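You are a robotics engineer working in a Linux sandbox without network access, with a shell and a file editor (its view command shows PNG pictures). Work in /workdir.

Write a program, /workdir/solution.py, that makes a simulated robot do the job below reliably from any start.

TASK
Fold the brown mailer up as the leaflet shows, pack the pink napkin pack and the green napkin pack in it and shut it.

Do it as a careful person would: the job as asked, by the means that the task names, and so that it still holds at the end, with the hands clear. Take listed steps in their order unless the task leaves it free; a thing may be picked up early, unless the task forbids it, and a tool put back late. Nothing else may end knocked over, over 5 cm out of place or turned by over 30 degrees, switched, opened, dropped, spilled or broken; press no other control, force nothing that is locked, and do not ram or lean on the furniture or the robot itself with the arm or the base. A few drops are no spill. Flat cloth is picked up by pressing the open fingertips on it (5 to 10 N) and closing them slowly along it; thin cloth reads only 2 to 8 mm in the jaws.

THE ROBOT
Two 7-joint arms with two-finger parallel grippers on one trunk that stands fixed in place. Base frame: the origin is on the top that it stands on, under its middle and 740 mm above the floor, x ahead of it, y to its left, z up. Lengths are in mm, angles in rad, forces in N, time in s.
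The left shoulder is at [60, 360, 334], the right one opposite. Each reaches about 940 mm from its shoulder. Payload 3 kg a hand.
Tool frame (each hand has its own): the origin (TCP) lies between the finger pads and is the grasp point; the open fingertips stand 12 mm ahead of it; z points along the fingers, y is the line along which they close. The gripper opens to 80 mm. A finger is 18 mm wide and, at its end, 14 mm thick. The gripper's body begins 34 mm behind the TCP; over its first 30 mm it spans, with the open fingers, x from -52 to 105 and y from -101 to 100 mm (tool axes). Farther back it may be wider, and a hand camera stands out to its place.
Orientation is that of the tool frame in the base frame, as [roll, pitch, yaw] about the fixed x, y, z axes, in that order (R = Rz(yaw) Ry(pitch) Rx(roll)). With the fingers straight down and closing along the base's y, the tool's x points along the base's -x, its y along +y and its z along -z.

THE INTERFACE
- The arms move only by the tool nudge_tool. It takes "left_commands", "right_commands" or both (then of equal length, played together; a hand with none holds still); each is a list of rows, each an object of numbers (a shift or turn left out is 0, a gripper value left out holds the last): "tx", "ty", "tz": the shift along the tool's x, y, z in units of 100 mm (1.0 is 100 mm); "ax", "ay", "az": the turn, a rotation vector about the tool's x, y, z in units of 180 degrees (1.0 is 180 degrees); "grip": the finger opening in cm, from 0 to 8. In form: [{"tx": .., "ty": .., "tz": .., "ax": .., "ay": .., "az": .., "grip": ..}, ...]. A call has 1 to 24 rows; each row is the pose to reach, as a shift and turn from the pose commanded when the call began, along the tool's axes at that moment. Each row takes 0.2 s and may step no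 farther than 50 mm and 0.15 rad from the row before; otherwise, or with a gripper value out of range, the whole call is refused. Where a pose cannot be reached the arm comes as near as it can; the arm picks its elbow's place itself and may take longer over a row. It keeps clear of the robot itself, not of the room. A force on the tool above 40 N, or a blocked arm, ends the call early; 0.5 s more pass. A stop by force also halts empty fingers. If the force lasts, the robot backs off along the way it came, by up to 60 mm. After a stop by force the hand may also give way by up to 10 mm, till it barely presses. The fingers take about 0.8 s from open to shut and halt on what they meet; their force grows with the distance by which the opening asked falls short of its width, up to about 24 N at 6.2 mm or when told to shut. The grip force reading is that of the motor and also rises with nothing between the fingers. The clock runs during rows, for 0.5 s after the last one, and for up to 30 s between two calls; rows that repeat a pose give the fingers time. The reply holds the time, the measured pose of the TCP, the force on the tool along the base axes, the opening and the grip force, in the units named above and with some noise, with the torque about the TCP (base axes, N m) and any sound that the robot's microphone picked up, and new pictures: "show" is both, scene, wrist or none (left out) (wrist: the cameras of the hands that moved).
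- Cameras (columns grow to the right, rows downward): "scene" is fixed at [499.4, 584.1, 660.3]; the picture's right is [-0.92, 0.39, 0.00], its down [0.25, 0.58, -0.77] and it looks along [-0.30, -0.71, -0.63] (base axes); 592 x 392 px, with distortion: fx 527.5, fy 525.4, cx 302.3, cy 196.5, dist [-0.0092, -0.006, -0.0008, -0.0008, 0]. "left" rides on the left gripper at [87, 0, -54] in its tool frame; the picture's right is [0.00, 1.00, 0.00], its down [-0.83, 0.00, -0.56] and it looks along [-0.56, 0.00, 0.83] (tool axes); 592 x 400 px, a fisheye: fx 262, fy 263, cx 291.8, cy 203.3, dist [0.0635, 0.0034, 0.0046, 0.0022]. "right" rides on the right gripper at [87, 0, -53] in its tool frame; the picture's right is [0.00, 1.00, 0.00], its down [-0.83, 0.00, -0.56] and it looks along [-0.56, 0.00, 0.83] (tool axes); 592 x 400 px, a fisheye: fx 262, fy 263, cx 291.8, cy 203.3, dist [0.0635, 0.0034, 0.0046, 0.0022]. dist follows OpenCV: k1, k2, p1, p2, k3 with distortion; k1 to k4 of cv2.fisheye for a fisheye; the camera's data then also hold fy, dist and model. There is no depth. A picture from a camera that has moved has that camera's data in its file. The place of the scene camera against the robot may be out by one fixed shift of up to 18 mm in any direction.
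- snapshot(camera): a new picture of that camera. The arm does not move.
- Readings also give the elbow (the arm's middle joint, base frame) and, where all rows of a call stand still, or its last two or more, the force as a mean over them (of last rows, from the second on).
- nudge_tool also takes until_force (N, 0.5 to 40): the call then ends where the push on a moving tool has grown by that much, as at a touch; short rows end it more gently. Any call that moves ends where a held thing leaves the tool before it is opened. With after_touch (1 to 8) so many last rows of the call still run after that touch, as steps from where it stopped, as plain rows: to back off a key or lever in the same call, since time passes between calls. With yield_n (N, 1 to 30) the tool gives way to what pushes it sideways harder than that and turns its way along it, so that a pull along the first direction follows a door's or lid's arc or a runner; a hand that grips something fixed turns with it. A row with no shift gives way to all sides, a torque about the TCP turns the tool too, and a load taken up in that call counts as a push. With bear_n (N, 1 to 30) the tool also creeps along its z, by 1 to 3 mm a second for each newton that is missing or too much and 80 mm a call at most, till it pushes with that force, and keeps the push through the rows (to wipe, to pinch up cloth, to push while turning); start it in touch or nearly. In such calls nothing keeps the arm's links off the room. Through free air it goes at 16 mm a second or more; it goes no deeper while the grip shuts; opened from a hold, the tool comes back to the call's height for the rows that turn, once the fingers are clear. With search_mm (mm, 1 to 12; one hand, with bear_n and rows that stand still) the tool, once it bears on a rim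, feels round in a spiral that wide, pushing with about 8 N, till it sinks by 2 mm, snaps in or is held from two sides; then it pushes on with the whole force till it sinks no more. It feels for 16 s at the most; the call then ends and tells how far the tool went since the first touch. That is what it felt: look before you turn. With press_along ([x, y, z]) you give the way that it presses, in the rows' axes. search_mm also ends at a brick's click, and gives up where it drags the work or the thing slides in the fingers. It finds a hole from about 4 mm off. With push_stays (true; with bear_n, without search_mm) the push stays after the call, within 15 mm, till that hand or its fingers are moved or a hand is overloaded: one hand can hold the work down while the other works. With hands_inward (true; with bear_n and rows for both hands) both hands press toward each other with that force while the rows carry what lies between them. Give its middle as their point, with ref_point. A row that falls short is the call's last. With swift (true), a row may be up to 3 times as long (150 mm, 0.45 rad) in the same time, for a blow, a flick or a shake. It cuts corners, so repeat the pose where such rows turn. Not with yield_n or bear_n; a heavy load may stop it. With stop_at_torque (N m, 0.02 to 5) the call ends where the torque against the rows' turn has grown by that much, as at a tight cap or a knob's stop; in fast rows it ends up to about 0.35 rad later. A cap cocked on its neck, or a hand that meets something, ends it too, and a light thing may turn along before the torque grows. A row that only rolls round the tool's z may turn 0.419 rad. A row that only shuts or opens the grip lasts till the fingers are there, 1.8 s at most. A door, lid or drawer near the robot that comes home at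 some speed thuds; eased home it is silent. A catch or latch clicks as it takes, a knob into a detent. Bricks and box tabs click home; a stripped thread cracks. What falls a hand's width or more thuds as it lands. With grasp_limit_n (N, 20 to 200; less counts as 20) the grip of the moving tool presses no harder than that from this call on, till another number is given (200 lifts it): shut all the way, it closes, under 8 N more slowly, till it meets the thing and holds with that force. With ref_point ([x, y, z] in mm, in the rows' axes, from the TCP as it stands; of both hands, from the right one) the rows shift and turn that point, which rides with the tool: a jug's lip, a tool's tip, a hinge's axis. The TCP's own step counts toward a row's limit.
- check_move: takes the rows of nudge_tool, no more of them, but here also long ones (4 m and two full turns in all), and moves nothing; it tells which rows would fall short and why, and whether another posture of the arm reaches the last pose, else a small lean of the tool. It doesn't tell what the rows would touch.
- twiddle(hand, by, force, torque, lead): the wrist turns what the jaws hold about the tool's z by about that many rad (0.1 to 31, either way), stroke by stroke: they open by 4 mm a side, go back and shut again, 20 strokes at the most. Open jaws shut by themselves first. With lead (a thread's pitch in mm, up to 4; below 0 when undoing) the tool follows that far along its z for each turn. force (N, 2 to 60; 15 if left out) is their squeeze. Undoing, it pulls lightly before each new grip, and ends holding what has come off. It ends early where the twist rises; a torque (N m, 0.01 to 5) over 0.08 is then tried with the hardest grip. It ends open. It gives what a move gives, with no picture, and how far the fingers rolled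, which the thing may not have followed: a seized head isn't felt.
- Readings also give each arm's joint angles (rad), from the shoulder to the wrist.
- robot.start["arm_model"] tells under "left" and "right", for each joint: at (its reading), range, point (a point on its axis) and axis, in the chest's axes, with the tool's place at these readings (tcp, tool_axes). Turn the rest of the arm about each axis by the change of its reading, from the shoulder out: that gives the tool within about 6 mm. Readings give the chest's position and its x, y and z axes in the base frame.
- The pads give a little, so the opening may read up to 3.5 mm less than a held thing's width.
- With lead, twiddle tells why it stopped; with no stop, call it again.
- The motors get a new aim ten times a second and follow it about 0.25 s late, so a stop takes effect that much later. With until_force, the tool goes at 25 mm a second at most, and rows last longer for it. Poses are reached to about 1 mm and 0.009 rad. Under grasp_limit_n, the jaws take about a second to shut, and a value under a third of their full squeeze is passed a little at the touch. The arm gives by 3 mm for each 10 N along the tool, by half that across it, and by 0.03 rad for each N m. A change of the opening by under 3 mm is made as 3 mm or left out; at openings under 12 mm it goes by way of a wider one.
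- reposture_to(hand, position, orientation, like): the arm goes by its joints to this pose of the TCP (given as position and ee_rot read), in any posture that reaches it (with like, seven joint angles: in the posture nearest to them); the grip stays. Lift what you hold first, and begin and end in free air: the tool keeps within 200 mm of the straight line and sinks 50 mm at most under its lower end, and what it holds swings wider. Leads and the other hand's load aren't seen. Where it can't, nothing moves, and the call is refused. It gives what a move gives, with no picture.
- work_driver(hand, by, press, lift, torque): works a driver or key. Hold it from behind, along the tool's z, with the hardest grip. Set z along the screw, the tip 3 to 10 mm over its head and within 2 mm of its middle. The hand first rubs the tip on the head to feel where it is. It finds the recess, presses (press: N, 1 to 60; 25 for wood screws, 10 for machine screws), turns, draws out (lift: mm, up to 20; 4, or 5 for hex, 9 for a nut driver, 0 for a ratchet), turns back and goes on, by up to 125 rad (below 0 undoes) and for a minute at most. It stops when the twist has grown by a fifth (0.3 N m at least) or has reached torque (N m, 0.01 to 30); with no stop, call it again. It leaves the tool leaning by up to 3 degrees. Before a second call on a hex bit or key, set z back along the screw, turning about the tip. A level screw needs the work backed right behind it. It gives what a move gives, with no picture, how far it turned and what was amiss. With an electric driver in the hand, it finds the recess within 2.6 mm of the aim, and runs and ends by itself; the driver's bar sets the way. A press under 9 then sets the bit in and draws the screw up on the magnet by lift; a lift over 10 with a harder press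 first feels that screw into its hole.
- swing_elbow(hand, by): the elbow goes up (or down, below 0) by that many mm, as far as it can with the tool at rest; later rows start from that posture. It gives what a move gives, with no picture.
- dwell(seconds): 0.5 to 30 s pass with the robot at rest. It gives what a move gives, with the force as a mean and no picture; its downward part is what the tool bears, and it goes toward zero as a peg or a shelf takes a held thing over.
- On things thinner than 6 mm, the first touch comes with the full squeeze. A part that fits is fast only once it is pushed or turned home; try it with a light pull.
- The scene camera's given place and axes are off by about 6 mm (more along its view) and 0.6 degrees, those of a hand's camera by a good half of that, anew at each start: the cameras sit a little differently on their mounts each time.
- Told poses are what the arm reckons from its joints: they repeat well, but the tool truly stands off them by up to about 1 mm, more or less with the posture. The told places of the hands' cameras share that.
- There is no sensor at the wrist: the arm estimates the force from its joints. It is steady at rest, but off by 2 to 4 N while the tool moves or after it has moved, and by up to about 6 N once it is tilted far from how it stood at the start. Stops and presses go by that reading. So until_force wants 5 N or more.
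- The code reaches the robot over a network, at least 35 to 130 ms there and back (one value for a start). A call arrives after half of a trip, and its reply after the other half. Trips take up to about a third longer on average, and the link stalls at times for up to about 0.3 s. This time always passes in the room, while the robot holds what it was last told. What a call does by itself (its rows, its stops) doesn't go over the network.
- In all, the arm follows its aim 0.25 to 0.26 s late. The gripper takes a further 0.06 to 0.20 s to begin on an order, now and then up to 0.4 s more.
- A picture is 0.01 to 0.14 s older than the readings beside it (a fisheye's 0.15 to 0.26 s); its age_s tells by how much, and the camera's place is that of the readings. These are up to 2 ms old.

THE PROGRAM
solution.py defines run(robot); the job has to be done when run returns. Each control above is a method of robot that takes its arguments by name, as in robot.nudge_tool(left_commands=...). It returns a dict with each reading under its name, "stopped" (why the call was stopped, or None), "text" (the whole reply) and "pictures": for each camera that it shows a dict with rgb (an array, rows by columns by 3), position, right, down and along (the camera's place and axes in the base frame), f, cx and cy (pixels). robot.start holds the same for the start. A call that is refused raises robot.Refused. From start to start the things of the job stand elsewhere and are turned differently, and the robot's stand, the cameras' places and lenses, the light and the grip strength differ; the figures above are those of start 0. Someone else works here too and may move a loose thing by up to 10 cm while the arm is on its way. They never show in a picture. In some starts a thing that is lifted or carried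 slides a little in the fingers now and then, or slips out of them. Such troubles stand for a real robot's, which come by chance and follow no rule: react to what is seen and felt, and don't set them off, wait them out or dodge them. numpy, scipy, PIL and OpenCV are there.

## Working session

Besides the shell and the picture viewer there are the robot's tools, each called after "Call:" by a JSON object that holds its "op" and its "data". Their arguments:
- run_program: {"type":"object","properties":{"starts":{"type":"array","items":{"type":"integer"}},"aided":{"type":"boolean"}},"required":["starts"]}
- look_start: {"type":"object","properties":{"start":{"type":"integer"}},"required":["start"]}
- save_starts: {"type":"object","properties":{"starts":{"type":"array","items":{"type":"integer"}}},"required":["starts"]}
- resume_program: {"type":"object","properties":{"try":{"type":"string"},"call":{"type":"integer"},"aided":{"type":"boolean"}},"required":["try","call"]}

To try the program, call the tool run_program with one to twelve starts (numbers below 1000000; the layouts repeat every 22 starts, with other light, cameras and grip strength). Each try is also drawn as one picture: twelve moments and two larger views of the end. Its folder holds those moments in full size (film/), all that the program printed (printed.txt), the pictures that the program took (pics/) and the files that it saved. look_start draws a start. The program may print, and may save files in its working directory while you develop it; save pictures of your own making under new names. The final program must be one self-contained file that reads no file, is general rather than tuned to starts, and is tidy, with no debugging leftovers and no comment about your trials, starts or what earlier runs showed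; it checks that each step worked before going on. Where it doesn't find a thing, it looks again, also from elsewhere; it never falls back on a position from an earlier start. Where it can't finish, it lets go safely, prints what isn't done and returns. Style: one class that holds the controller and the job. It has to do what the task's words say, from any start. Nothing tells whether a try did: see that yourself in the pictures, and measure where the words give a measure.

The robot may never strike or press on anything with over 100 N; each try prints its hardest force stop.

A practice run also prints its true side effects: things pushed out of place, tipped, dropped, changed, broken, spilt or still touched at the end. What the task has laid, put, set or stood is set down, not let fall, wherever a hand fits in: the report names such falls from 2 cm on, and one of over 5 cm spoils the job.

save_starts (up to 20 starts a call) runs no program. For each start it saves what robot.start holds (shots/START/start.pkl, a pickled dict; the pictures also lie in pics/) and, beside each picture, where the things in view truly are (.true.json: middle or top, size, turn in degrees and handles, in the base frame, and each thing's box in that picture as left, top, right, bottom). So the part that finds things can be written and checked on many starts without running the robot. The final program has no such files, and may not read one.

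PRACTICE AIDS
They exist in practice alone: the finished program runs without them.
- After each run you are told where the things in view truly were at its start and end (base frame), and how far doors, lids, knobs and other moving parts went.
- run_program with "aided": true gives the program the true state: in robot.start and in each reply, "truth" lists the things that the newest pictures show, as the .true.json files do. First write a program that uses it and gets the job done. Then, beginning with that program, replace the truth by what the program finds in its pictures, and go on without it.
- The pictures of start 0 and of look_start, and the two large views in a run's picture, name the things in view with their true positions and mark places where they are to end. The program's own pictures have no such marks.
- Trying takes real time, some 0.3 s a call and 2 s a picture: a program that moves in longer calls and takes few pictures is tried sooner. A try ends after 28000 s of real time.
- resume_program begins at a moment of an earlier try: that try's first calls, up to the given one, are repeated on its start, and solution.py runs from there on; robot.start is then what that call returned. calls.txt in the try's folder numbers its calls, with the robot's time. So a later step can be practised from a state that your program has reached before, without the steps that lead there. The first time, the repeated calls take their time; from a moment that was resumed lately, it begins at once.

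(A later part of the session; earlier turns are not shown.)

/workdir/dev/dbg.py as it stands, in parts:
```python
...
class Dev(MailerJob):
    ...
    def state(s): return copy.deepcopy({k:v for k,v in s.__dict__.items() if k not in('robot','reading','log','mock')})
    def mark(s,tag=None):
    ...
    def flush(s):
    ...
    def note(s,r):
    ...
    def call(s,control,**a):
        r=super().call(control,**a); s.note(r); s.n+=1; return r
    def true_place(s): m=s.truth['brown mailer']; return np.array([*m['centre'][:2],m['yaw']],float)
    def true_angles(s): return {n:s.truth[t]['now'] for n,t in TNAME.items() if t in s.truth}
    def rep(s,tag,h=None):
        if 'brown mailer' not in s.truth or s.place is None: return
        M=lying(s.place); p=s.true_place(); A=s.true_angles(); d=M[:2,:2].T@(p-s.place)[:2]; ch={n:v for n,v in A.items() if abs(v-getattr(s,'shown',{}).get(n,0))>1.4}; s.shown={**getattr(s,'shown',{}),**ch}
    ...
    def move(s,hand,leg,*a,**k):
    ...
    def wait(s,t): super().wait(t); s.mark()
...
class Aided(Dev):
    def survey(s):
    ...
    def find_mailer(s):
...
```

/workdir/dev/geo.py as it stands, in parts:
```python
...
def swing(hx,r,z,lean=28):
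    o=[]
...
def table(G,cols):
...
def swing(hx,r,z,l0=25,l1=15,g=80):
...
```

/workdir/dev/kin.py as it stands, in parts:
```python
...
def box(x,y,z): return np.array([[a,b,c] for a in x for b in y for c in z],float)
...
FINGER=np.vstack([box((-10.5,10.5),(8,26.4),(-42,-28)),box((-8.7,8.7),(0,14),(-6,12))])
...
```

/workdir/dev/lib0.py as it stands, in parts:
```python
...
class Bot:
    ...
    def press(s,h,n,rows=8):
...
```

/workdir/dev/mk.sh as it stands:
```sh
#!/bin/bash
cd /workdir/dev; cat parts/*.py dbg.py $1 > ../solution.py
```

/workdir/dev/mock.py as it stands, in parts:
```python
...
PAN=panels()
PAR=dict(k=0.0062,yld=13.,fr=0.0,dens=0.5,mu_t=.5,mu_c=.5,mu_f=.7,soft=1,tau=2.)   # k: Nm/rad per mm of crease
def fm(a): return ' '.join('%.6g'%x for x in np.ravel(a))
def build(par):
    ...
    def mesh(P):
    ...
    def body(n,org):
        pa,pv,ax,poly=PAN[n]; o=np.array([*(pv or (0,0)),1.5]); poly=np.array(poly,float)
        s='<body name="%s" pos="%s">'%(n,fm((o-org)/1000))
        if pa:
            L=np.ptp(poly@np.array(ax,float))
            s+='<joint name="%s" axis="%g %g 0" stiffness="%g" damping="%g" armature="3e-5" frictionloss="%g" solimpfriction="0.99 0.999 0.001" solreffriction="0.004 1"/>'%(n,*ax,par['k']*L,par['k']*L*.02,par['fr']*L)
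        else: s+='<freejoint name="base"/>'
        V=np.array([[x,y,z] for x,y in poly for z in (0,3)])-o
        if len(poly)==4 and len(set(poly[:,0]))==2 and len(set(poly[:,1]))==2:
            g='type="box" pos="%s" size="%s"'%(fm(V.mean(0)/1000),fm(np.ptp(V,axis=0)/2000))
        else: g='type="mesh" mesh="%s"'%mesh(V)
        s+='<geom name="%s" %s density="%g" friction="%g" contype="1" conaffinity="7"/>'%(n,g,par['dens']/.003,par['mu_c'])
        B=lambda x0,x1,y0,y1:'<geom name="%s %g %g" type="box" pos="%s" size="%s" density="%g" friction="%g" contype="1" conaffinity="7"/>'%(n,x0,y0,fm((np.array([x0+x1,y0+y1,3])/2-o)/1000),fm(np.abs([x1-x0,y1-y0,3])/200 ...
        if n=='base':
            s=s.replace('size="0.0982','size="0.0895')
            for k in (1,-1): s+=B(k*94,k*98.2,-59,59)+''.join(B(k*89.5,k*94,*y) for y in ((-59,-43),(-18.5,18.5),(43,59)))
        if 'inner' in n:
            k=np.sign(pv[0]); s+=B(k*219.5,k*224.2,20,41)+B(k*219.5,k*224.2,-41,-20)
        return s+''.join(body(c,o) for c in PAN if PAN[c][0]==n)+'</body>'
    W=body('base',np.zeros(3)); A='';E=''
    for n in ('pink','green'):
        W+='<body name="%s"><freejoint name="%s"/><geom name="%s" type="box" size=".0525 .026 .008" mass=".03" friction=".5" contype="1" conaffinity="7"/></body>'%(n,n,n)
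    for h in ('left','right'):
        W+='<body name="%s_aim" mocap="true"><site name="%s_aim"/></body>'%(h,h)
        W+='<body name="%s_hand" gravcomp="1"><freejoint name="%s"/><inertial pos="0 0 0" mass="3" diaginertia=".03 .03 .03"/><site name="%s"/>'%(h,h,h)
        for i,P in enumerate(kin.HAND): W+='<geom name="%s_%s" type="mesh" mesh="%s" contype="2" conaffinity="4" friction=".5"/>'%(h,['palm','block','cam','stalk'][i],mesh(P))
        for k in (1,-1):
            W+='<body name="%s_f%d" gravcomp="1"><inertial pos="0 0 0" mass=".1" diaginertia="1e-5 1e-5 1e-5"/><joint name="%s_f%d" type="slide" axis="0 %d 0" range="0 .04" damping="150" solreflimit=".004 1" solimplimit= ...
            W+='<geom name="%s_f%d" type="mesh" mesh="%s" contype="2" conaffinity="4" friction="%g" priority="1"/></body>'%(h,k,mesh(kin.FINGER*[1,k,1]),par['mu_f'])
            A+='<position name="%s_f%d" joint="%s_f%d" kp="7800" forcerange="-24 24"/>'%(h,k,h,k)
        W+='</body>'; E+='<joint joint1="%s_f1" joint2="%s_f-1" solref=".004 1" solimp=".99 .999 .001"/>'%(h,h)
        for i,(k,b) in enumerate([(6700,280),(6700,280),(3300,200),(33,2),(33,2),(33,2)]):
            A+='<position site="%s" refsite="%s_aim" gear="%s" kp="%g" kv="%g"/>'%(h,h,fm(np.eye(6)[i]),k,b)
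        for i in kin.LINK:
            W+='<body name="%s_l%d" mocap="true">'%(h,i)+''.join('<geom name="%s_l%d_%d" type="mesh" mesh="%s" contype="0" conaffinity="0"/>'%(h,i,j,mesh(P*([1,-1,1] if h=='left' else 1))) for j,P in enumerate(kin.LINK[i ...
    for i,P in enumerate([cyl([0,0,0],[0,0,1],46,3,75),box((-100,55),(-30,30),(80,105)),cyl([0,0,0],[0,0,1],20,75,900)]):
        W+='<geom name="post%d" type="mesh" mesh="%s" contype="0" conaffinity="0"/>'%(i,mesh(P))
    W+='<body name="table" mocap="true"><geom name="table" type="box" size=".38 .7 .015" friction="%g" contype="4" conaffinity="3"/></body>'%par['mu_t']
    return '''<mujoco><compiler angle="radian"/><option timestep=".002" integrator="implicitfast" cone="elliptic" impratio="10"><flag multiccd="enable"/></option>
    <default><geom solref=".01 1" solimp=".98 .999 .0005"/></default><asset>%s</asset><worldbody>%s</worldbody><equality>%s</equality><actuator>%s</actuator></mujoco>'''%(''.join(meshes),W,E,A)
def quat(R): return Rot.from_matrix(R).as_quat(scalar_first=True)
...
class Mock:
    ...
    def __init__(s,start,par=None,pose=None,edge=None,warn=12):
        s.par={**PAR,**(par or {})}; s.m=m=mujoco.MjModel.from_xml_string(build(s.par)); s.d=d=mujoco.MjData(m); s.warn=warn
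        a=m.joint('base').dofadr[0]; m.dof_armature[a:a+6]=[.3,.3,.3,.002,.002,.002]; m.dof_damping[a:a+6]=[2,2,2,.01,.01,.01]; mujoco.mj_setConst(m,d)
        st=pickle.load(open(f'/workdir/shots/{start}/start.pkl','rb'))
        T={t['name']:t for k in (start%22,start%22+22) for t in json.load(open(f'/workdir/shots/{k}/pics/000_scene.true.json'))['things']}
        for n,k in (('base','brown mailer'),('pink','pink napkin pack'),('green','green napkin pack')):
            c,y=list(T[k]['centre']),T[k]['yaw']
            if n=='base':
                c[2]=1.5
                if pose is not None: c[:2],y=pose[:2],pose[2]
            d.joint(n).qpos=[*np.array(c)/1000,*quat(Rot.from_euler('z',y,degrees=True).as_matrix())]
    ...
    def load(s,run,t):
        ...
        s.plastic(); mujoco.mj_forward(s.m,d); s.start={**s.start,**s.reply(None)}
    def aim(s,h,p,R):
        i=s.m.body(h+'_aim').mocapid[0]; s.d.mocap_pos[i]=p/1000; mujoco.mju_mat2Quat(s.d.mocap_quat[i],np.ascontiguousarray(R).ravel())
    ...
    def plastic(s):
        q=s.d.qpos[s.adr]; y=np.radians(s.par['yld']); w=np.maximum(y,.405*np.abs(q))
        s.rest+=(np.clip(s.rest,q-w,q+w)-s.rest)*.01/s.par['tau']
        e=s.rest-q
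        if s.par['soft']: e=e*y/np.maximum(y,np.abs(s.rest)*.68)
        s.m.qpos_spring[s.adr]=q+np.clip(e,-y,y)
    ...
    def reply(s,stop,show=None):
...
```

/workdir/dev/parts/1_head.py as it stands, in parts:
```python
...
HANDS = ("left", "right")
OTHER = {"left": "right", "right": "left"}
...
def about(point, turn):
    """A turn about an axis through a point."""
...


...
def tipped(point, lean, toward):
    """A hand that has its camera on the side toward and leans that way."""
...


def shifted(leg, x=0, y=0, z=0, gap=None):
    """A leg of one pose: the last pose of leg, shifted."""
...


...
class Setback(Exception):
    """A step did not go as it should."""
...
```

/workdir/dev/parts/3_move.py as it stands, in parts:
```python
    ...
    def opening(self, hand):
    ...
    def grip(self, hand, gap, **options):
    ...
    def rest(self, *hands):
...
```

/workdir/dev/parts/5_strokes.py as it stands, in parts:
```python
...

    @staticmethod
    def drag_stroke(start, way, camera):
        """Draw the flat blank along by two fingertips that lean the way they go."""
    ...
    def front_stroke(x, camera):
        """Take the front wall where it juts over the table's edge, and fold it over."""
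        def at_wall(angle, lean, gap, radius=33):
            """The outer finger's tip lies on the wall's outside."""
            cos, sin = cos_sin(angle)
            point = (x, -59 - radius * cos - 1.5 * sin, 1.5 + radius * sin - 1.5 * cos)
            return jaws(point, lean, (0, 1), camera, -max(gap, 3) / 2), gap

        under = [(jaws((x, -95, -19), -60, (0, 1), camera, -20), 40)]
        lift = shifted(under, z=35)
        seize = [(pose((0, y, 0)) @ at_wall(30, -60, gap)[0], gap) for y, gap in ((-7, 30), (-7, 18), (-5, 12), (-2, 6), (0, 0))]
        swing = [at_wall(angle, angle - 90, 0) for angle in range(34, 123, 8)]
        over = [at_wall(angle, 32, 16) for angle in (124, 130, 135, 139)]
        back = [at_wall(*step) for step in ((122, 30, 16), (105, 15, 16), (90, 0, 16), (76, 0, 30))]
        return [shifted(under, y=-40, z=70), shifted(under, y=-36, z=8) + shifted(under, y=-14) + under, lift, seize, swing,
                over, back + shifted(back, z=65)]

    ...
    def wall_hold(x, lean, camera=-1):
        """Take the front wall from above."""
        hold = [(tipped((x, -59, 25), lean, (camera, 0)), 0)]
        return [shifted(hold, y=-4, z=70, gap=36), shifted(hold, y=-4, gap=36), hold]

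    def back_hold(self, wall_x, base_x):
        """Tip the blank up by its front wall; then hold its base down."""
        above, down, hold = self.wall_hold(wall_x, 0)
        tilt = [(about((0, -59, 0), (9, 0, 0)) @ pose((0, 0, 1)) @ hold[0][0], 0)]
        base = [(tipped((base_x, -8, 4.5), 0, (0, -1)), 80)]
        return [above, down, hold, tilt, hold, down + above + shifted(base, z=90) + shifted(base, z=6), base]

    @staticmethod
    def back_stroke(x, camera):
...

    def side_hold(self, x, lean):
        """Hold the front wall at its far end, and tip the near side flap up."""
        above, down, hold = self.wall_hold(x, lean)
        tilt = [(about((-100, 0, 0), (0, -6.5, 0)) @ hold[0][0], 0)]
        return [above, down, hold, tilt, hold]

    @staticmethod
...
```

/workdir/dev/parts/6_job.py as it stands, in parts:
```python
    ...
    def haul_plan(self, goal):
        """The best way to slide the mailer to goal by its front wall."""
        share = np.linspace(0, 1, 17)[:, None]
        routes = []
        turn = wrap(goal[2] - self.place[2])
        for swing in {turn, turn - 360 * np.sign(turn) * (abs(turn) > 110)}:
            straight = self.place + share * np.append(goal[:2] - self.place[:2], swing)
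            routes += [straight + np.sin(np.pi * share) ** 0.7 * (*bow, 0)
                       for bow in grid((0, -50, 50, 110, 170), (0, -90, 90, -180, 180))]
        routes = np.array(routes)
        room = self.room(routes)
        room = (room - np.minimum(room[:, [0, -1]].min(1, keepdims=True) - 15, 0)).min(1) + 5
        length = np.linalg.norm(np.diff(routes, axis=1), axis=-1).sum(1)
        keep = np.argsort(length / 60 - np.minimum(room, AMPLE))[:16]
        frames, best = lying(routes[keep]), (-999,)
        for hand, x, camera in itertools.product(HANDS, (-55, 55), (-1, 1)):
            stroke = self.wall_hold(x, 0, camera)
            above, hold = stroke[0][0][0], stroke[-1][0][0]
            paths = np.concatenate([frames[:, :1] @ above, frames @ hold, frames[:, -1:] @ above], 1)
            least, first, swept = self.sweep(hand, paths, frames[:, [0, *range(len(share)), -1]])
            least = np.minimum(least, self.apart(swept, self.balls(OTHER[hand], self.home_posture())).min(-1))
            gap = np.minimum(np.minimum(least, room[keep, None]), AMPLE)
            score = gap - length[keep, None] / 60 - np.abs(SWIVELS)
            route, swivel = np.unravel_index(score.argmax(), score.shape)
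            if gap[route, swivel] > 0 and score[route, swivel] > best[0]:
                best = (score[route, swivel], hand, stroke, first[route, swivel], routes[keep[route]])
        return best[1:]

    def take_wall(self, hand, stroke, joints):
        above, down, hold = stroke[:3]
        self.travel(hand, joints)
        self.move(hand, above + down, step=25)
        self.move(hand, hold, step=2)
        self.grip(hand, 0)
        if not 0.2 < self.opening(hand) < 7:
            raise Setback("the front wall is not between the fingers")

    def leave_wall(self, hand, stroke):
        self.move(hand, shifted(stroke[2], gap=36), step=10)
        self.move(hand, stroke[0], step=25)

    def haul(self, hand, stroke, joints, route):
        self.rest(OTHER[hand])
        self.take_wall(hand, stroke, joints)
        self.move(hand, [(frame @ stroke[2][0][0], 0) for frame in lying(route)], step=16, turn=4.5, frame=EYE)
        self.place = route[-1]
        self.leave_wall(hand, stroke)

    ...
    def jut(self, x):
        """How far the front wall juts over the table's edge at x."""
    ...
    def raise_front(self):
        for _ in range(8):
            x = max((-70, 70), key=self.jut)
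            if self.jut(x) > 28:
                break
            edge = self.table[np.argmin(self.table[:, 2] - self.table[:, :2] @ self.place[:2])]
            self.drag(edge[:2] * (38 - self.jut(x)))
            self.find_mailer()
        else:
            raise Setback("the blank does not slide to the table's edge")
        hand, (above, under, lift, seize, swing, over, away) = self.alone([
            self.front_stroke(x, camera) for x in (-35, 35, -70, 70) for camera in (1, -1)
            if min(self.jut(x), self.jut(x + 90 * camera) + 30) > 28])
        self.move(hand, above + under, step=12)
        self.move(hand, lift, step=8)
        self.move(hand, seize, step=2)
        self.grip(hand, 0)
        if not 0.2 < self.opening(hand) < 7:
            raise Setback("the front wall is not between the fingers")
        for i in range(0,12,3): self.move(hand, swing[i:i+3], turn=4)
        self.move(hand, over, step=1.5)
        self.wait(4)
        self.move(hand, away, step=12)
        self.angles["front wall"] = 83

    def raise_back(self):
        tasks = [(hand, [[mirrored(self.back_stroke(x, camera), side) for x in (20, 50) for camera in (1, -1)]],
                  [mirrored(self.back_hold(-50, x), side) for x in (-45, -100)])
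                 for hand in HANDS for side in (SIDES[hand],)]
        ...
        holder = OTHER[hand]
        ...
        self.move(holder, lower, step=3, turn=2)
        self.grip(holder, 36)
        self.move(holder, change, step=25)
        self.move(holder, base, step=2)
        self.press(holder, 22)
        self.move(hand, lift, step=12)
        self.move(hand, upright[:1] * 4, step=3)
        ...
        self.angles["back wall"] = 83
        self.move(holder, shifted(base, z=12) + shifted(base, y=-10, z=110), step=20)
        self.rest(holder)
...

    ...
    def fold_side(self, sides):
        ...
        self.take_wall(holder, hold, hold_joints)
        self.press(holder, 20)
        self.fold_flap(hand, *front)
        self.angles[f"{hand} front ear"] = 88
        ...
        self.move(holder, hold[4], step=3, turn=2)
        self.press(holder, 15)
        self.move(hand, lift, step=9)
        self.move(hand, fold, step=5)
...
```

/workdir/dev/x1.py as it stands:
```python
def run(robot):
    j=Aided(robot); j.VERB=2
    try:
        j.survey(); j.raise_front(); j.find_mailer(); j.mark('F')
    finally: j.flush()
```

Call:
{"op": "run_program", "data": {"starts": [18,8], "aided": true}}

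```text
start 18: the program crashed; ended at 30 s after 14 calls; force stops 0; side effects: mailer front is still touched; picture: runs/029_start18/film.png
truly, at the start (base frame, mm): brown mailer middle [273.0, -32.0, 2.0], turned 86.0 degrees; pink napkin pack middle [264.0, -484.0, 8.0], turned -18.0 degrees; brown mailer inside top [269.0, -32.0, 3.0], turned 86.0 degrees; green napkin pack middle [283.0, 312.0, 8.0], turned -13.0 degrees; brown mailer right front ear middle [369.0, 82.0, 2.0], turned to -0.0 degrees (shut 90.0, open 0.0); brown mailer front wall middle [361.0, -38.0, 2.0], turned to 0.0 degrees (shut 90.0, open 0.0); brown mailer left front ear middle [352.0, -159.0, 2.0], turned to -0.0 degrees (shut 90.0, open 0.0); brown mailer right wall top middle [285.0, 128.0, 2.0], turned to 0.0 degrees (shut 90.0, open 0.0); brown mailer right inner wall middle [287.0, 161.0, 2.0], turned to 0.0 degrees (shut 90.0, open 0.0); brown mailer right outer wall middle [282.0, 96.0, 2.0], turned to -0.0 degrees (shut 90.0, open 0.0); brown mailer left inner wall middle [260.0, -225.0, 2.0], turned to 0.0 degrees (shut 90.0, open 0.0); brown mailer left wall top middle [262.0, -193.0, 2.0], turned to 0.0 degrees (shut 90.0, open 0.0); brown mailer left outer wall middle [264.0, -160.0, 2.0], turned to -0.0 degrees (shut 90.0, open 0.0)
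truly, at the end (base frame, mm): brown mailer middle [362.0, -35.0, 7.0], turned 86.0 degrees; pink napkin pack middle [264.0, -484.0, 8.0], turned -18.0 degrees; brown mailer inside top [358.0, -35.0, 8.0], turned 86.0 degrees; green napkin pack middle [283.0, 312.0, 8.0], turned -13.0 degrees; brown mailer front wall middle [449.0, -41.0, 20.0], turned to 10.8 degrees (shut 90.0, open 0.0); brown mailer right front ear middle [455.0, 80.0, 20.0], turned to 0.0 degrees (shut 90.0, open 0.0); brown mailer right outer wall middle [370.0, 93.0, 7.0], turned to -0.0 degrees (shut 90.0, open 0.0); brown mailer left front ear middle [440.0, -162.0, 20.0], turned to 0.0 degrees (shut 90.0, open 0.0); brown mailer right wall top middle [372.0, 125.0, 7.0], turned to 0.0 degrees (shut 90.0, open 0.0); brown mailer right inner wall middle [374.0, 158.0, 7.0], turned to 0.0 degrees (shut 90.0, open 0.0); brown mailer left outer wall middle [354.0, -163.0, 7.0], turned to -0.0 degrees (shut 90.0, open 0.0); brown mailer back wall middle [274.0, -30.0, 2.0], turned to 3.9 degrees (shut 90.0, open 0.0); brown mailer right back ear middle [283.0, 91.0, 2.0], turned to 0.0 degrees (shut 90.0, open 0.0); brown mailer left wall top middle [352.0, -196.0, 7.0], turned to 0.0 degrees (shut 90.0, open 0.0); brown mailer left back ear middle [267.0, -150.0, 2.0], turned to 0.1 degrees (shut 90.0, open 0.0); brown mailer left inner wall middle [350.0, -228.0, 7.0], turned to -0.0 degrees (shut 90.0, open 0.0)
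truly, parts that move: brown mailer right front ear turns from 90 (shut) to 0 (open) degrees: -0 at the start, -0 to -0 on the way, 0 at the end; brown mailer front wall turns from 90 (shut) to 0 (open) degrees: 0 at the start, 0 to 10.8 on the way, 10.8 at the end; brown mailer left front ear turns from 90 (shut) to 0 (open) degrees: -0 at the start, -0 to -0 on the way, 0 at the end; brown mailer right wall top turns from 90 (shut) to 0 (open) degrees: 0 at the start, 0 to 0 on the way, 0 at the end; brown mailer right inner wall turns from 90 (shut) to 0 (open) degrees: 0 at the start, 0 to 0 on the way, 0 at the end; brown mailer right outer wall turns from 90 (shut) to 0 (open) degrees: -0 at the start, -0 to -0 on the way, -0 at the end; brown mailer left inner wall turns from 90 (shut) to 0 (open) degrees: 0 at the start, 0 to 0 on the way, -0 at the end; brown mailer left wall top turns from 90 (shut) to 0 (open) degrees: 0 at the start, 0 to 0 on the way, 0 at the end
3 drag M+0+0+0  |l F0,-1,2 w60.1
4 down M+0+0+0  |l F3,2,10 w59.8 e3
6 drag M+2-91+0  |l F1,4,8 w60.1 e2
7 rise M+2-91+0  |l F0,-1,1 w60.1
11 raise_front M+0+0+0  |l F1,-1,0 w40.0
12 lift M+0-1+0 tilt4  |l F-0,-0,-1 w40.0
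13 seize M+1+2+0 tilt5 fw=11 bw=4 |l F-0,1,1 w7.0
14 grip M+1+2+0 tilt5  |l F-1,1,1 w7.0
Traceback (most recent call last):
  File "solution.py", line 940, in run
    j.survey(); j.raise_front(); j.find_mailer(); j.mark('F')
                ~~~~~~~~~~~~~^^
  File "solution.py", line 785, in raise_front
    raise Setback("the front wall is not between the fingers")
<run_path>.Setback: the front wall is not between the fingers

start 8: the program ran to its end; ended at 51 s after 23 calls; force stops 0; side effects: none; picture: runs/029_start8/film.png
truly, at the start (base frame, mm): brown mailer middle [116.0, 182.0, 2.0], turned 69.0 degrees; pink napkin pack middle [199.0, -88.0, 8.0], turned 57.0 degrees; brown mailer inside top [112.0, 183.0, 3.0], turned 69.0 degrees; green napkin pack middle [59.0, 566.0, 8.0], turned -71.0 degrees
truly, at the end (base frame, mm): brown mailer middle [190.0, 190.0, 2.0], turned 71.0 degrees; pink napkin pack middle [199.0, -88.0, 8.0], turned 57.0 degrees; brown mailer inside top [186.0, 192.0, 3.0], turned 71.0 degrees; green napkin pack middle [59.0, 566.0, 8.0], turned -71.0 degrees; brown mailer front wall middle [260.0, 167.0, 27.0], turned to 60.2 degrees (shut 90.0, open 0.0); brown mailer right front ear middle [298.0, 281.0, 26.0], turned to 0.1 degrees (shut 90.0, open 0.0); brown mailer right outer wall middle [231.0, 311.0, 2.0], turned to -0.0 degrees (shut 90.0, open 0.0); brown mailer left front ear middle [220.0, 52.0, 26.0], turned to 0.1 degrees (shut 90.0, open 0.0); brown mailer right wall top middle [242.0, 343.0, 2.0], turned to 0.0 degrees (shut 90.0, open 0.0); brown mailer back wall middle [106.0, 219.0, 2.0], turned to 0.0 degrees (shut 90.0, open 0.0); brown mailer right inner wall middle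 [252.0, 373.0, 2.0], turned to 0.0 degrees (shut 90.0, open 0.0); brown mailer left outer wall middle [149.0, 69.0, 2.0], turned to 0.0 degrees (shut 90.0, open 0.0); brown mailer right back ear middle [147.0, 333.0, 2.0], turned to 0.1 degrees (shut 90.0, open 0.0); brown mailer left wall top middle [139.0, 38.0, 2.0], turned to -0.0 degrees (shut 90.0, open 0.0); brown mailer left back ear middle [69.0, 104.0, 2.0], turned to 0.1 degrees (shut 90.0, open 0.0); brown mailer left inner wall middle [128.0, 7.0, 2.0], turned to -0.0 degrees (shut 90.0, open 0.0)
truly, parts that move: brown mailer front wall turns from 90 (shut) to 0 (open) degrees: 0 at the start, 0 to 120.8 on the way, 60.2 at the end; brown mailer back wall turns from 90 (shut) to 0 (open) degrees: -0 at the start, -0 to 4.3 on the way, 0 at the end; brown mailer right outer wall turns from 90 (shut) to 0 (open) degrees: -0 at the start, -0.1 to 0.1 on the way, -0 at the end; brown mailer left outer wall turns from 90 (shut) to 0 (open) degrees: -0 at the start, -0 to 0.1 on the way, 0 at the end; brown mailer right front ear turns from 90 (shut) to 0 (open) degrees: -0 at the start, -0 to 0.1 on the way, 0.1 at the end; brown mailer left front ear turns from 90 (shut) to 0 (open) degrees: -0 at the start, -0 to 0.1 on the way, 0.1 at the end; brown mailer right wall top turns from 90 (shut) to 0 (open) degrees: 0 at the start, 0 to 0 on the way, 0 at the end; brown mailer left wall top turns from 90 (shut) to 0 (open) degrees: 0 at the start, 0 to 0 on the way, -0 at the end
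3 drag M+0+0+0  |r F1,-1,-0 w60.0
4 down M+0+0+0  |r F1,0,5 w60.0 e2
6 drag M+36-88+2  |r F0,3,6 w60.0 e2
7 rise M+36-88+2  |r F1,0,-1 w60.0
12 raise_front M+0+0+0  |r F1,-0,-2 w40.0
13 lift M+0+0-1 tilt4  |r F1,1,-3 w40.0
14 seize M-1+3+0 tilt4 fw=12 bw=4 |r F3,-0,-0 w6.5
15 grip M-1+3+0 tilt4  |r F3,0,-0 w6.5
16 raise_front M-0+6+0 tilt5 fw=31 |r F1,0,0 w6.8
17 raise_front M-1+9+0 tilt3 fw=57 |r F3,-0,0 w6.3
18 raise_front M-2+2+0 fw=96 bw=0 |r F2,-0,3 w2.7
19 raise_front M-0+1+0 fw=121 |r F0,-2,2 w2.5
20 over M-1+29+0 fw=86 |r F1,-2,2 w16.2 e10
22 away M-1+22+0 fw=60 |r F2,1,0 w29.5 e10
== F: call 23 t51 cpu1
```

```bash
cd /workdir; tail -8 runs/029_start8/calls.txt | cut -c1-400; cd dev; python3 - <<'E'
import pickle,numpy as np
np.set_printoptions(precision=2,suppress=True,linewidth=200)
L=pickle.load(open('../runs/029_start8/state.pkl','rb'))
for r in L[-9:]:
    d=r['reading']; print(r['state']['n'],d['time_s'],np.array(d['right_position'])-r['state']['aim']['right'][:3,3],d['right_joint angles'],[ (k,d[k]) for k in d if k not in('truth',) and not k.startswith(('left','right','chest'))])
E
```

```text
16 35.4 s nudge_tool
17 37.3 s nudge_tool
18 39.5 s nudge_tool
19 41.4 s nudge_tool
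20 43.6 s nudge_tool
21 48.1 s dwell
22 51.0 s nudge_tool
23 51.1 s snapshot
17 37.3 [-0.21  0.15  0.34] [0.3, 0.908, 0.833, 1.95, -0.581, 0.668, -2.962] [('stopped', None), ('time_s', 37.3), ('taken', '')]
18 39.5 [ 0.14 -0.02  0.34] [0.637, 0.737, 0.6, 1.955, -0.855, 0.719, -2.569] [('stopped', None), ('time_s', 39.5), ('taken', '')]
19 41.4 [0.27 0.45 0.14] [0.955, 0.742, 0.438, 1.869, -1.096, 0.998, -2.26] [('stopped', None), ('time_s', 41.4), ('taken', '')]
20 43.6 [ 7.26 -2.85  6.68] [0.963, 0.75, 0.438, 1.864, -1.098, 1.002, -2.25] [('stopped', None), ('time_s', 43.6), ('taken', '')]
21 48.1 [ 7.26 -2.95  6.58] [0.963, 0.75, 0.438, 1.864, -1.098, 1.002, -2.25] [('stopped', None), ('time_s', 48.1), ('taken', '')]
22 51.0 [ 7.08 -2.6   6.04] [0.459, 0.627, 0.763, 2.002, -0.632, 0.764, -2.775] [('stopped', None), ('time_s', 51.0), ('taken', '')]
23 51.0 [ 7.08 -2.6   6.04] [0.459, 0.627, 0.763, 2.002, -0.632, 0.764, -2.775] [('stopped', None), ('time_s', 51.0), ('taken', '')]
23 51.0 [ 7.08 -2.6   6.04] [0.459, 0.627, 0.763, 2.002, -0.632, 0.764, -2.775] [('stopped', None), ('time_s', 51.0), ('taken', '')]
23 51.0 [ 7.08 -2.6   6.04] [0.459, 0.627, 0.763, 2.002, -0.632, 0.764, -2.775] [('stopped', None), ('time_s', 51.0), ('taken', '')]
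```

```bash
cd /workdir; python3 - <<'E'
import pickle,glob,re,collections
C=collections.Counter()
for f in glob.glob('runs/*/log.pkl'):
    for r in pickle.load(open(f,'rb')):
        t=r.get('text') or ''
        for l in t.split('\n'): C[re.sub(r'-?\d+\.?\d*','#',l)[:230]]+=1
for l,n in C.most_common(60):
    if not re.match(r'(left|right)_|chest|time_s',l): print(n,l)
E
```

```text
357 stops so far: #, the hardest at # N
192 right joints allow a turn about the tool's z of: [#, #]
156 left joints allow a turn about the tool's z of: [#, #]
17 taken
16 stopped in row # (right hand): the force on the tool passed its limit at # N (the readings are from after the stop); the commanded pose is now the measured one
10 stopped in row # (left hand): the force on the tool passed its limit at # N (the readings are from after the stop); the commanded pose is now the measured one
1 stopped in row # (left hand): the force on the tool changed by as much as was asked; the commanded pose now lies on the row's line, as far along as the tool got
1 stopped in row # (left hand): the held thing left the tool; the commanded pose is now the measured one
1 heard: click, click
```

```bash
cd /workdir/dev; python3 - <<'E'
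p='mock.py'; s=open(p).read()
s=s.replace("dens=0.5,","dens=10.,").replace('mass=".03" friction','mass=".6" friction').replace('<option timestep=".002"','<option gravity="0 0 -.49" timestep=".002" noslip_iterations="3"')
s=s.replace("m.dof_armature[a:a+6]=[.3,.3,.3,.002,.002,.002]; m.dof_damping[a:a+6]=[2,2,2,.01,.01,.01]","m.dof_damping[a:a+6]=[2,2,2,.02,.02,.02]").replace("par['k']*L*.02","par['k']*L*.06")
s=s.replace("s.par['tau']\n","s.par['tau']\n")
open(p,'w').write(s)
p='parts/5_strokes.py'; s=open(p).read()
a=s.index("        swing = [at_wall(angle, angle - 90, 0)"); b=s.index("    @staticmethod\n    def wall_hold")
s=s[:a]+'''        swing = [at_wall(angle, angle - 90, 0) for angle in range(37, 118, 8)]
        back = swing[-2:4:-1]
        loose = [(back[-1][0], 40)]
        return [shifted(under, y=-40, z=70), shifted(under, y=-36, z=8) + shifted(under, y=-14) + under, lift, seize,
                swing, back, loose, shifted(loose, y=-15, z=65)]

'''+s[b:]
s=s.replace('''        return [shifted(hold, y=-4, z=70, gap=36), shifted(hold, y=-4, gap=36), hold]''','''        return [shifted(hold, y=-8, z=60, gap=56), shifted(hold, y=-8, gap=56), shifted(hold, gap=20) + hold]''')
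open(p,'w').write(s)
p='parts/6_job.py'; s=open(p).read()
s=s.replace("(above, under, lift, seize, swing, over, away) = self.alone","(above, under, lift, seize, swing, back, loose, away) = self.alone")
a=s.index("        if not 0.2 < self.opening(hand) < 7:\n            raise Setback(\"the front wall is not between the fingers\")\n        for i in"); b=s.index("    def raise_back")
s=s[:a]+'''        self.check_wall(hand)
        self.move(hand, swing, turn=4)
        self.wait(4)
        self.move(hand, back)
        self.move(hand, loose)
        self.move(hand, away, step=15)
        self.angles["front wall"] = 69

'''+s[b:]
s=s.replace('''        self.grip(hand, 0)
        if not 0.2 < self.opening(hand) < 7:
            raise Setback("the front wall is not between the fingers")
''','''        self.check_wall(hand)
''').replace("        self.grip(hand, 0)\n        self.check_wall(hand)","        self.check_wall(hand)")
s=s.replace('''    def take_wall(''','''    def check_wall(self, hand):
        self.grip(hand, 0)
        if not 0.6 < self.opening(hand) < 12:
            raise Setback("the card is not between the fingers")

    def take_wall(''')
s=s.replace("self.move(hand, shifted(stroke[2], gap=36), step=10)","self.move(hand, shifted(stroke[2], gap=56), step=10)")
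s=s.replace("stroke[2][0][0]","stroke[2][-1][0]").replace("stroke[-1][0][0]","stroke[-1][-1][0]")
open(p,'w').write(s)
p='dbg.py'; s=open(p).read()
s=s.replace("        r=super().call(control,**a); s.note(r); s.n+=1; return r","""        r=super().call(control,**a); s.note(r); s.n+=1
        for l in (r.get('text') or '').split('\\n'):
            if l and not re.match(r'(left|right)(_| joints allow)|chest|time_s|stops so far|taken|heard|stopped in row|truth|picture',l): print('   TEXT',l[:260])
        return r""").replace("import pickle,","import re, pickle,")
open(p,'w').write(s)
E
./mk.sh x1.py; for s in 8; do python3 mock.py $s 2>&1 | tail -24 | cut -c1-150|grep -v '^  [F ] *[^! ]'; done
```

```text
3 drag M+0+0+0  |r F0,0,0 w60.0 {}
4 down M+0+0+0  |r F-1,2,7 w60.0 e2 {base|right_f: 1.8}
6 drag M+45-119+1  |r F-1,3,6 w60.0 e2 {base|right_f: 6.7}
7 rise M+45-119+1  |r F0,0,0 w60.0 {}
10 raise_front M+0+0+0  |r F0,0,0 w40.0 {}
11 lift M+0+0+0 tilt5 bw=2 ld=2 |r F0,0,-0 w40.0 {front wall|right_f: 0.2}
12 seize M+0+6-0 fw=26 bw=0 ld=0 |r F-0,-1,3 w1.1 {front wall|right_f: 10.9}
13 grip M+0+8-0  |r F0,-2,3 w1.7 {front wall|right_f: 12.3}
14 swing M-0+51+0 fw=13 |r F0,0,0 w-1.0 {front wall|right_f: 26.1}
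16 back M-0+51+0  |r F0,0,0 w-0.4 {}
17 loose M-0+51+0  |r F0,0,0 w40.0 {}
18 away M-0+51+0  |r F0,0,0 w40.0 {}
== F: call 18 t40 cpu9
real 8.765477895736694
```

```bash
cd /workdir/dev; sed -i 's/mu_f=.7/mu_f=1.2/' mock.py; for s in 8; do python3 mock.py $s 2>&1 | tail -24 | cut -c1-150|grep -v '^  [F ] *[^! ]'; done; grep -n "FINGER" kin.py
```

```text
3 drag M+0+0+0  |r F0,0,0 w60.0 {}
4 down M+0+0+0  |r F-1,2,7 w60.0 e2 {base|right_f: 1.8}
6 drag M+48-124+0  |r F-1,3,6 w60.0 e2 {base|right_f: 7.1}
7 rise M+48-124+0  |r F0,0,0 w60.0 {}
10 raise_front M+0+0+0  |r F0,0,0 w40.0 {}
11 lift M-0-1+0 tilt5 bw=2 ld=2 |r F0,0,-0 w40.0 {front wall|right_f: 0.2}
12 seize M-0+5-0 fw=28 bw=0 ld=-0 |r F0,2,4 w0.9 {front wall|right_f: 16.4}
13 grip M-0+7-0  |r F0,1,5 w1.3 {front wall|right_f: 19.2}
14 swing M+1+75-1 fw=14 |r F0,0,0 w-0.8 {front wall|right_f: 27.9}
16 back M+1+75-1  |r F0,0,0 w0.0 {}
17 loose M+1+75-1  |r F0,0,0 w40.0 {}
18 away M+1+75-1  |r F0,0,0 w40.0 {}
== F: call 18 t41 cpu10
real 9.211136102676392
67:FINGER=np.vstack([box((-10.5,10.5),(8,26.4),(-42,-28)),box((-8.7,8.7),(0,14),(-6,12))])
76:            G=[(F[i],p*([1,-1,1] if h=='left' else 1)) for i in LINK for p in LINK[i]]+[(F[8],p) for p in HAND]+[(F[8],(FINGER+[0,40,0])*[1,k,1]) for k in (1,-1)]
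```

```bash
cd /workdir/dev; python3 - <<'E'
p='mock.py'; s=open(p).read()
old=s[s.index("""            W+='<geom name="%s_f%d" type="mesh" """):s.index("""            A+='<position name=""")]
new='''            W+='<geom name="%s_f%d" type="box" pos="0 %g .002" size=".0087 .007 .010" contype="2" conaffinity="4" friction="%g" priority="1"/>'%(h,k,.007*k,par['mu_f'])
            W+='<geom name="%s_f%d_" type="mesh" mesh="%s" contype="2" conaffinity="4" friction=".5" priority="1"/></body>'%(h,k,mesh(np.vstack([kin.FINGER[:8],box((-8.7,8.7),(.5,14),(-8,-6))])*[1,k,1]))
'''
s=s.replace(old,new).replace('mu_f=1.2','mu_f=.8'); open(p,'w').write(s)
E
for s in 8; do python3 mock.py $s 2>&1 | tail -24 | cut -c1-150|grep -v '^  [F ] *[^! ]'; done
```

```text
4 down M+0+0+0  |r F-1,2,7 w60.0 e2 {base|right_f: 1.8}
6 drag M+46-121+1  |r F-1,3,6 w60.0 e2 {base|right_f: 6.9}
7 rise M+46-121+1  |r F0,0,0 w60.0 {}
10 raise_front M+0+0+0  |r F0,0,0 w40.0 {}
11 lift M+0+1+0 tilt5 bw=2 ld=2 |r F0,0,-0 w40.0 {front wall|right_f_: 0.2}
12 seize M-0+2-0 fw=28 bw=0 ld=0 |r F0,-1,1 w0.7 {front wall|right_f_: 0.5, front wall|right_f: 10.0}
13 grip M-0+3-0  |r F0,2,6 w2.8 {front wall|right_f: 11.1}
14 swing M+0+26-0 fw=69 |r F0,-11,24 w3.8 {front wall|right_f: 27.9}
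Traceback (most recent call last):
Setback: the right hand was stopped: stopped (right hand): force 41 N
```

```bash
cd /workdir/dev; python3 - <<'E'
p='mock.py'; s=open(p).read()
s=s.replace("    def aim(s,h,p,R):","""    def put(s,place=None,angles={},packs={}):
        d=s.d
        for n,pl,z in [('base',place,1.5)]+[(c,v,8) for c,v in packs.items()]:
            if pl is not None: d.joint(n).qpos=[pl[0]/1000,pl[1]/1000,z/1000,*quat(Rot.from_euler('z',pl[2],degrees=True).as_matrix())]
        for n,a in angles.items():
            i=s.names.index(n.replace('tuck','tuck flap').replace('wing','lid wing')); d.qpos[s.adr[i]]=s.rest[i]=np.radians(a)
        s.plastic(); mujoco.mj_forward(s.m,d); return s.reply(None)
    def aim(s,h,p,R):""",1)
open(p,'w').write(s)
p='parts/5_strokes.py'; s=open(p).read()
a=s.index("    def back_hold"); b=s.index("    @staticmethod\n    def back_stroke")
s=s[:a]+'''    def back_hold(self, wall_x, base_x):
        """Tip the blank sideways by its front wall; then hold its base down."""
        above, down, hold = self.wall_hold(wall_x, 0)
        tilt = [(about((-100, 0, -2), (0, -11, 0)) @ hold[-1][0], 0)]
        base = [(tipped((base_x, -8, -2.5), 0, (0, -1)), 80)]
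        return [above, down, hold, tilt, hold[-1:], down + above + shifted(base, z=95) + shifted(base, z=13), base]

'''+s[b:]
a=s.index("    def side_hold"); b=s.index("    @staticmethod\n    def front_ear_stroke")
s=s[:a]+'''    def side_hold(self, x, lean):
        """Hold the front wall down at its far end, and tip the near side flap up."""
        above, down, hold = self.wall_hold(x, lean)
        return [above, down, hold, [(about((-100, 0, 0), (0, -6.5, 0)) @ hold[-1][0], 0)], shifted(hold, z=-5)]

'''+s[b:]
open(p,'w').write(s)
p='parts/6_job.py'; s=open(p).read()
s=s.replace("        self.grip(holder, 36)\n","        self.grip(holder, 56)\n").replace("        self.press(holder, 22)\n","")
s=s.replace("        self.press(holder, 20)\n","        self.move(holder, hold[4], step=2)\n").replace("        self.press(holder, 15)\n","")
s=s.replace("for x in (20, 50) for camera in (1, -1)]]","for x in (45,) for camera in (1, -1)]]")
s=s.replace("shifted(base, z=12) + shifted(base, y=-10, z=110)","shifted(base, z=18) + shifted(base, y=-10, z=115)")
open(p,'w').write(s)
E
cat > x3.py <<'E'
def run(robot):
    j=Aided(robot); j.VERB=2
    try:
        j.survey()
        if j.mock:
            x=max((-70,70),key=j.jut); j.place[0]+=36-j.jut(x); j.packs={'green':np.array([j.table[0,2]-90,560,0]),'pink':np.array([j.table[0,2]-90,-560,0])}
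            j.note(robot.put(j.place,{'front wall':69},j.packs)); j.find_mailer()
        else: j.raise_front(); j.find_mailer(); j.mark('F')
        j.raise_back(); j.find_mailer(); j.mark('B')
        side=j.fold_side(HANDS); j.find_mailer(); j.mark('S1')
        j.fold_side([OTHER[side]]); j.find_mailer(); j.mark('S2')
    finally: j.flush()
E
./mk.sh x3.py; python3 mock.py 18 2>&1 | cut -c1-190
```

```text
haul left [369.5 -32.   86. ] [369.8 -16.   -2. ] [370.   0. -90.]
3 take_wall M+0+0+0 fw=69 |l F0,0,0 w56.0 {}
4 hold M-1+1+0 fw=90 |l F0,2,10 w1.3 e3 {front wall|left_f_: 0.4, front wall|left_f: 9.1}
5 grip M-1+1+0  |l F0,2,13 w2.5 e3 {front wall|left_f: 9.7}
8 haul M+32+2-176 tilt1  |l F0,-0,1 w2.1 {front wall|left_f: 25.0}
9 leave_wall M-0+0+0 fw=69 |l F0,0,0 w56.0 {}
10 leave_wall M-0+0+0  |l F0,0,0 w56.0 {}
prepared left [370.3   0.2 -89.9] swivels [1.1, -0.3] gap 28
13 take_wall M+0+0+0  |r F0,0,0 w56.0 {}
14 hold M+1+0+0 fw=90 |r F-0,2,9 w0.9 e3 {front wall|right_f_: 0.3, front wall|right_f: 8.5}
15 grip M+1+0+0  |r F-0,2,11 w2.9 e3 {front wall|right_f: 8.1}
17 tilt M+7+0+0 tilt2 rbe=2 |r F-1,0,2 w2.9 {front wall|right_f: 15.9}
18 raise_back M+7+0+0 tilt2  |l F0,0,0 w70.0 {front wall|right_f: 10.2}
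19 lower M+2+0-0 rbe=0 |r F5,1,16 w2.2 e5 {front wall|right_f: 12.9, left_f|tuck flap: 0.2}
20 grip M+2+0-0 fw=69 |r F0,0,0 w56.0 {}
21 change M+2+0-0  |r F0,0,0 w80.0 {}
22 base M+2+0-0  |r F0,0,18 w80.0 e5 {base|right_f: 2.4, right outer wall|right_f: 2.3}
23 lift M+2+0-0  |l F0,0,0 w16.0 {base|right_f: 2.4, right outer wall|right_f: 2.3}
24 raise_back M+2+0-0  |l F0,0,0 w-0.6 {base|right_f: 2.4, right outer wall|right_f: 2.3}
25 upright M+2+0-0  |l F0,0,0 w-0.0 {base|right_f: 2.4, right outer wall|right_f: 2.3}
26 raise_back M+2+1-0  |r F0,0,0 w80.0 {}
29 over M+2+1-0  |l F0,0,0 w-0.9 {}
31 back M+2+1-0  |l F0,0,0 w-1.0 {}
32 loose M+2+1-0  |l F0,0,0 w50.0 {}
33 away M+2+1-0  |l F0,0,0 w50.0 {}
== B: call 33 t87 cpu46
haul left [370.9  -1.3 -90.1] [370.4  -0.7 -97.5] [ 370.    0. -105.]
35 take_wall M+0+0+0  |l F0,0,0 w56.0 {}
36 hold M-2+0+0 fw=90 |l F-0,1,8 w0.9 e2 {front wall|left_f_: 0.3, front wall|left_f: 8.4}
37 grip M-2+0+0  |l F0,1,10 w2.9 e3 {front wall|left_f: 7.9}
38 haul M-3-0-15  |l F-0,-1,3 w1.5 {front wall|left_f: 13.9}
39 leave_wall M-2+0+0 fw=69 |l F0,0,0 w56.0 {}
40 leave_wall M-2+0+0  |l F0,0,0 w56.0 {}
prepared left [ 370.7    1.5 -104.8] swivels [0.7, 0.0, -0.3, 0.0] gap 38
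43 take_wall M+0+0+0  |r F0,0,0 w56.0 {}
44 hold M+2+0+0 fw=90 |r F-0,0,1 w0.7 {front wall|right_f_: 0.3, front wall|right_f: 10.2}
45 grip M+2+0+0  |r F-0,-0,1 w2.8 {front wall|right_f: 6.8}
46 fold_side M+2+0+0  |r F-3,1,14 w2.3 e4 {front wall|right_f: 10.0}
48 fold_flap M+2+0-0  |l F0,0,0 w-1.0 {front wall|right_f: 18.2, front wall|right_palm: 20.6}
49 fold M+2+0-0 lfe=148 |l F-2,1,0 w-0.1 {front wall|right_palm: 2.8, front wall|right_f: 21.6, left front ear|left_f_: 15.2, left front ear|left_f: 2.5}
51 away M+2-0+0 lfe=84 |l F0,0,0 w-0.1 {front wall|right_f: 9.1, left front ear|left_f: 1.3}
54 fold_flap M+2-0+0  |l F0,0,0 w80.0 {front wall|right_f: 8.4}
56 fold M+2-0+0  |l F0,0,0 w80.0 {front wall|right_f: 8.4}
58 away M+2-0+0  |l F0,0,0 w80.0 {front wall|right_f: 8.4}
      !! {'right q6': -0.58, 'right short': 30.0}
60 fold_side M+3-0+0 tilt6 rwt=3 riw=2 |r F-1,-0,2 w2.9 {front wall|right_f: 8.7, front wall|right_palm: 4.7}
61 fold_side M+3-0+0 tilt6  |l F0,0,0 w-0.0 {front wall|right_palm: 11.9, front wall|right_f: 9.2}
      !! {'right short': 11.0, 'right q6': -0.56}
62 fold_side M+2+0-0 rwt=0 riw=-0 |r F2,-0,4 w2.9 {front wall|right_palm: 11.2, front wall|right_f: 9.1, left inner wall|left_f: 27.7}
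64 lift M+2+0-0  |l F0,0,0 w-0.4 {front wall|right_palm: 8.8, front wall|right_f: 9.0}
65 fold M+2+0-0  |l F0,0,0 w70.0 {front wall|right_palm: 4.3, front wall|right_f: 9.2}
66 down M+2+0-0  |l F0,0,0 w50.0 {front wall|right_palm: 4.6, front wall|right_f: 9.2}
67 fold_side M+2+0-0  |l F0,0,0 w30.0 {front wall|right_palm: 4.8, front wall|right_f: 9.3}
68 fold_side M+2+0-0  |l F0,0,0 w23.0 {front wall|right_palm: 4.8, front wall|right_f: 9.1}
69 fold_side M+2+0-0  |l F0,0,0 w17.0 {front wall|right_palm: 4.8, front wall|right_f: 8.9}
70 fold_side M+2+0-0 lfe=86 |l F0,0,0 w12.0 {front wall|right_palm: 4.6, front wall|right_f: 8.3}
71 fold_side M+2+0-0  |l F0,-0,-0 w6.4 {front wall|right_palm: 4.9, front wall|right_f: 8.1, left front ear|left_f: 1.6}
72 fold_side M+2+0-0 lfe=88 |l F6,0,2 w3.8 {front wall|right_palm: 4.2, front wall|right_f: 7.7, left front ear|left_f: 26.9}
73 fold_side M+2+0-0  |l F6,1,3 w2.8 {front wall|right_f: 7.7, left front ear|left_f: 26.5}

74 loose M+2+0-0 lfe=84 |l F0,0,0 w50.0 {front wall|right_f: 7.6}
75 away M+2+0-0  |l F0,0,0 w50.0 {front wall|right_f: 7.6}
76 leave_wall M+2+0-0 fw=70 |r F0,0,0 w56.0 {}
77 leave_wall M+2+0-0  |r F0,0,0 w56.0 {}
== S1: call 77 t190 cpu98
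haul left [ 370.6   -0.2 -104.9] [320.3  -0.1 -90. ] [370.   0. -75.]
80 take_wall M+0+0+0  |l F0,0,0 w56.0 {}
81 hold M-1+0-0 fw=90 |l F0,2,3 w0.9 {front wall|left_f_: 0.4, front wall|left_f: 10.5}
82 grip M-1+0-0  |l F0,1,3 w2.9 {front wall|left_f: 7.6}
83 haul M-1-1+30  |l F-0,0,1 w0.5 {front wall|left_f: 11.1}
84 leave_wall M-1+0+0 fw=69 |l F0,0,0 w56.0 {}
85 leave_wall M-1+0+0  |l F0,0,0 w56.0 {}
prepared right [370.    1.1 -75. ] swivels [0.7, 0.0, -0.3, 0.0] gap 35
88 take_wall M+0+0+0  |l F0,0,0 w56.0 {}
89 hold M-2+0+0 fw=90 |l F0,0,1 w1.0 {front wall|left_f_: 0.3, front wall|left_f: 9.9}
90 grip M-2+0+0  |l F0,-0,1 w3.0 {front wall|left_f: 6.9}
91 fold_side M-2+0+0  |l F3,1,15 w2.6 e4 {front wall|left_f: 10.0}
93 fold_flap M-2+0+0  |r F0,0,0 w-1.0 {front wall|left_f: 10.7, front wall|left_palm: 3.0}
94 fold M-2+0+0 rfe=148 |r F2,1,0 w-0.1 {front wall|left_palm: 17.9, front wall|left_f: 19.0, right front ear|right_f_: 5.8, right front ear|right_f: 2.5}
96 away M-2-0-0 rfe=84 |r F0,0,0 w-0.1 {front wall|left_f: 9.2, right front ear|right_f: 1.4}
99 fold_flap M-2-0-0  |r F0,0,0 w80.0 {front wall|left_f: 8.4}
101 fold M-2-0-0  |r F0,0,0 w80.0 {front wall|left_f: 8.4}
103 away M-2-0-0  |r F0,0,0 w80.0 {front wall|left_f: 8.4}
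      !! {'left q6': -0.58, 'left short': 33.0}
105 fold_side M-3-0-0 tilt6 lbe=5 low=4 |l F1,-0,1 w2.9 {front wall|left_f: 8.4}
106 fold_side M-3-0-0 tilt5 fw=88 lfe=83 |r F0,0,0 w-0.0 {front wall|left_f: 8.5, left front ear|left_f_: 0.2}
      !! {'left short': 14.0, 'left q6': -0.57}
107 fold_side M-2+0+0 fw=90 lbe=0 low=0 |l F-2,-0,4 w2.9 {front wall|left_f: 8.9, left front ear|left_f_: 0.4, front wall|left_palm: 6.1}
109 lift M-2+0+0 lfe=84 |r F0,0,0 w-0.4 {front wall|left_f: 8.4}
110 fold M-2+0+0  |r F0,0,0 w70.0 {front wall|left_f: 8.4}
111 down M-2+0+0  |r F0,0,0 w50.0 {front wall|left_f: 8.4}
112 fold_side M-2+0+0  |r F0,0,0 w30.0 {front wall|left_f: 8.4}
113 fold_side M-2+0+0  |r F0,0,0 w23.0 {front wall|left_f: 8.4}
114 fold_side M-2+0+0  |r F0,0,0 w17.0 {front wall|left_f: 8.4}
115 fold_side M-2+0+0  |r F0,0,0 w12.0 {front wall|left_f: 8.4}
116 fold_side M-2+0+0 rfe=86 |r F-0,-0,-0 w6.4 {front wall|left_f: 8.3, right front ear|right_f: 1.8}
117 fold_side M-2+0+0  |r F-6,0,1 w3.9 {front wall|left_f: 8.7, right front ear|right_f: 26.9}
118 fold_side M-2+0+0 rfe=88 |r F-6,1,2 w2.8 {front wall|left_f: 8.4, right front ear|right_f: 26.5}

119 loose M-2+0+0 rfe=84 |r F0,0,0 w50.0 {front wall|left_f: 8.2}
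120 away M-2+0+0  |r F0,0,0 w50.0 {front wall|left_f: 8.2}
121 leave_wall M-2+1+0 fw=70 |l F0,0,0 w56.0 {}
122 leave_wall M-2+1+0  |l F0,0,0 w56.0 {}
== S2: call 122 t294 cpu135
real 123.1685209274292
```

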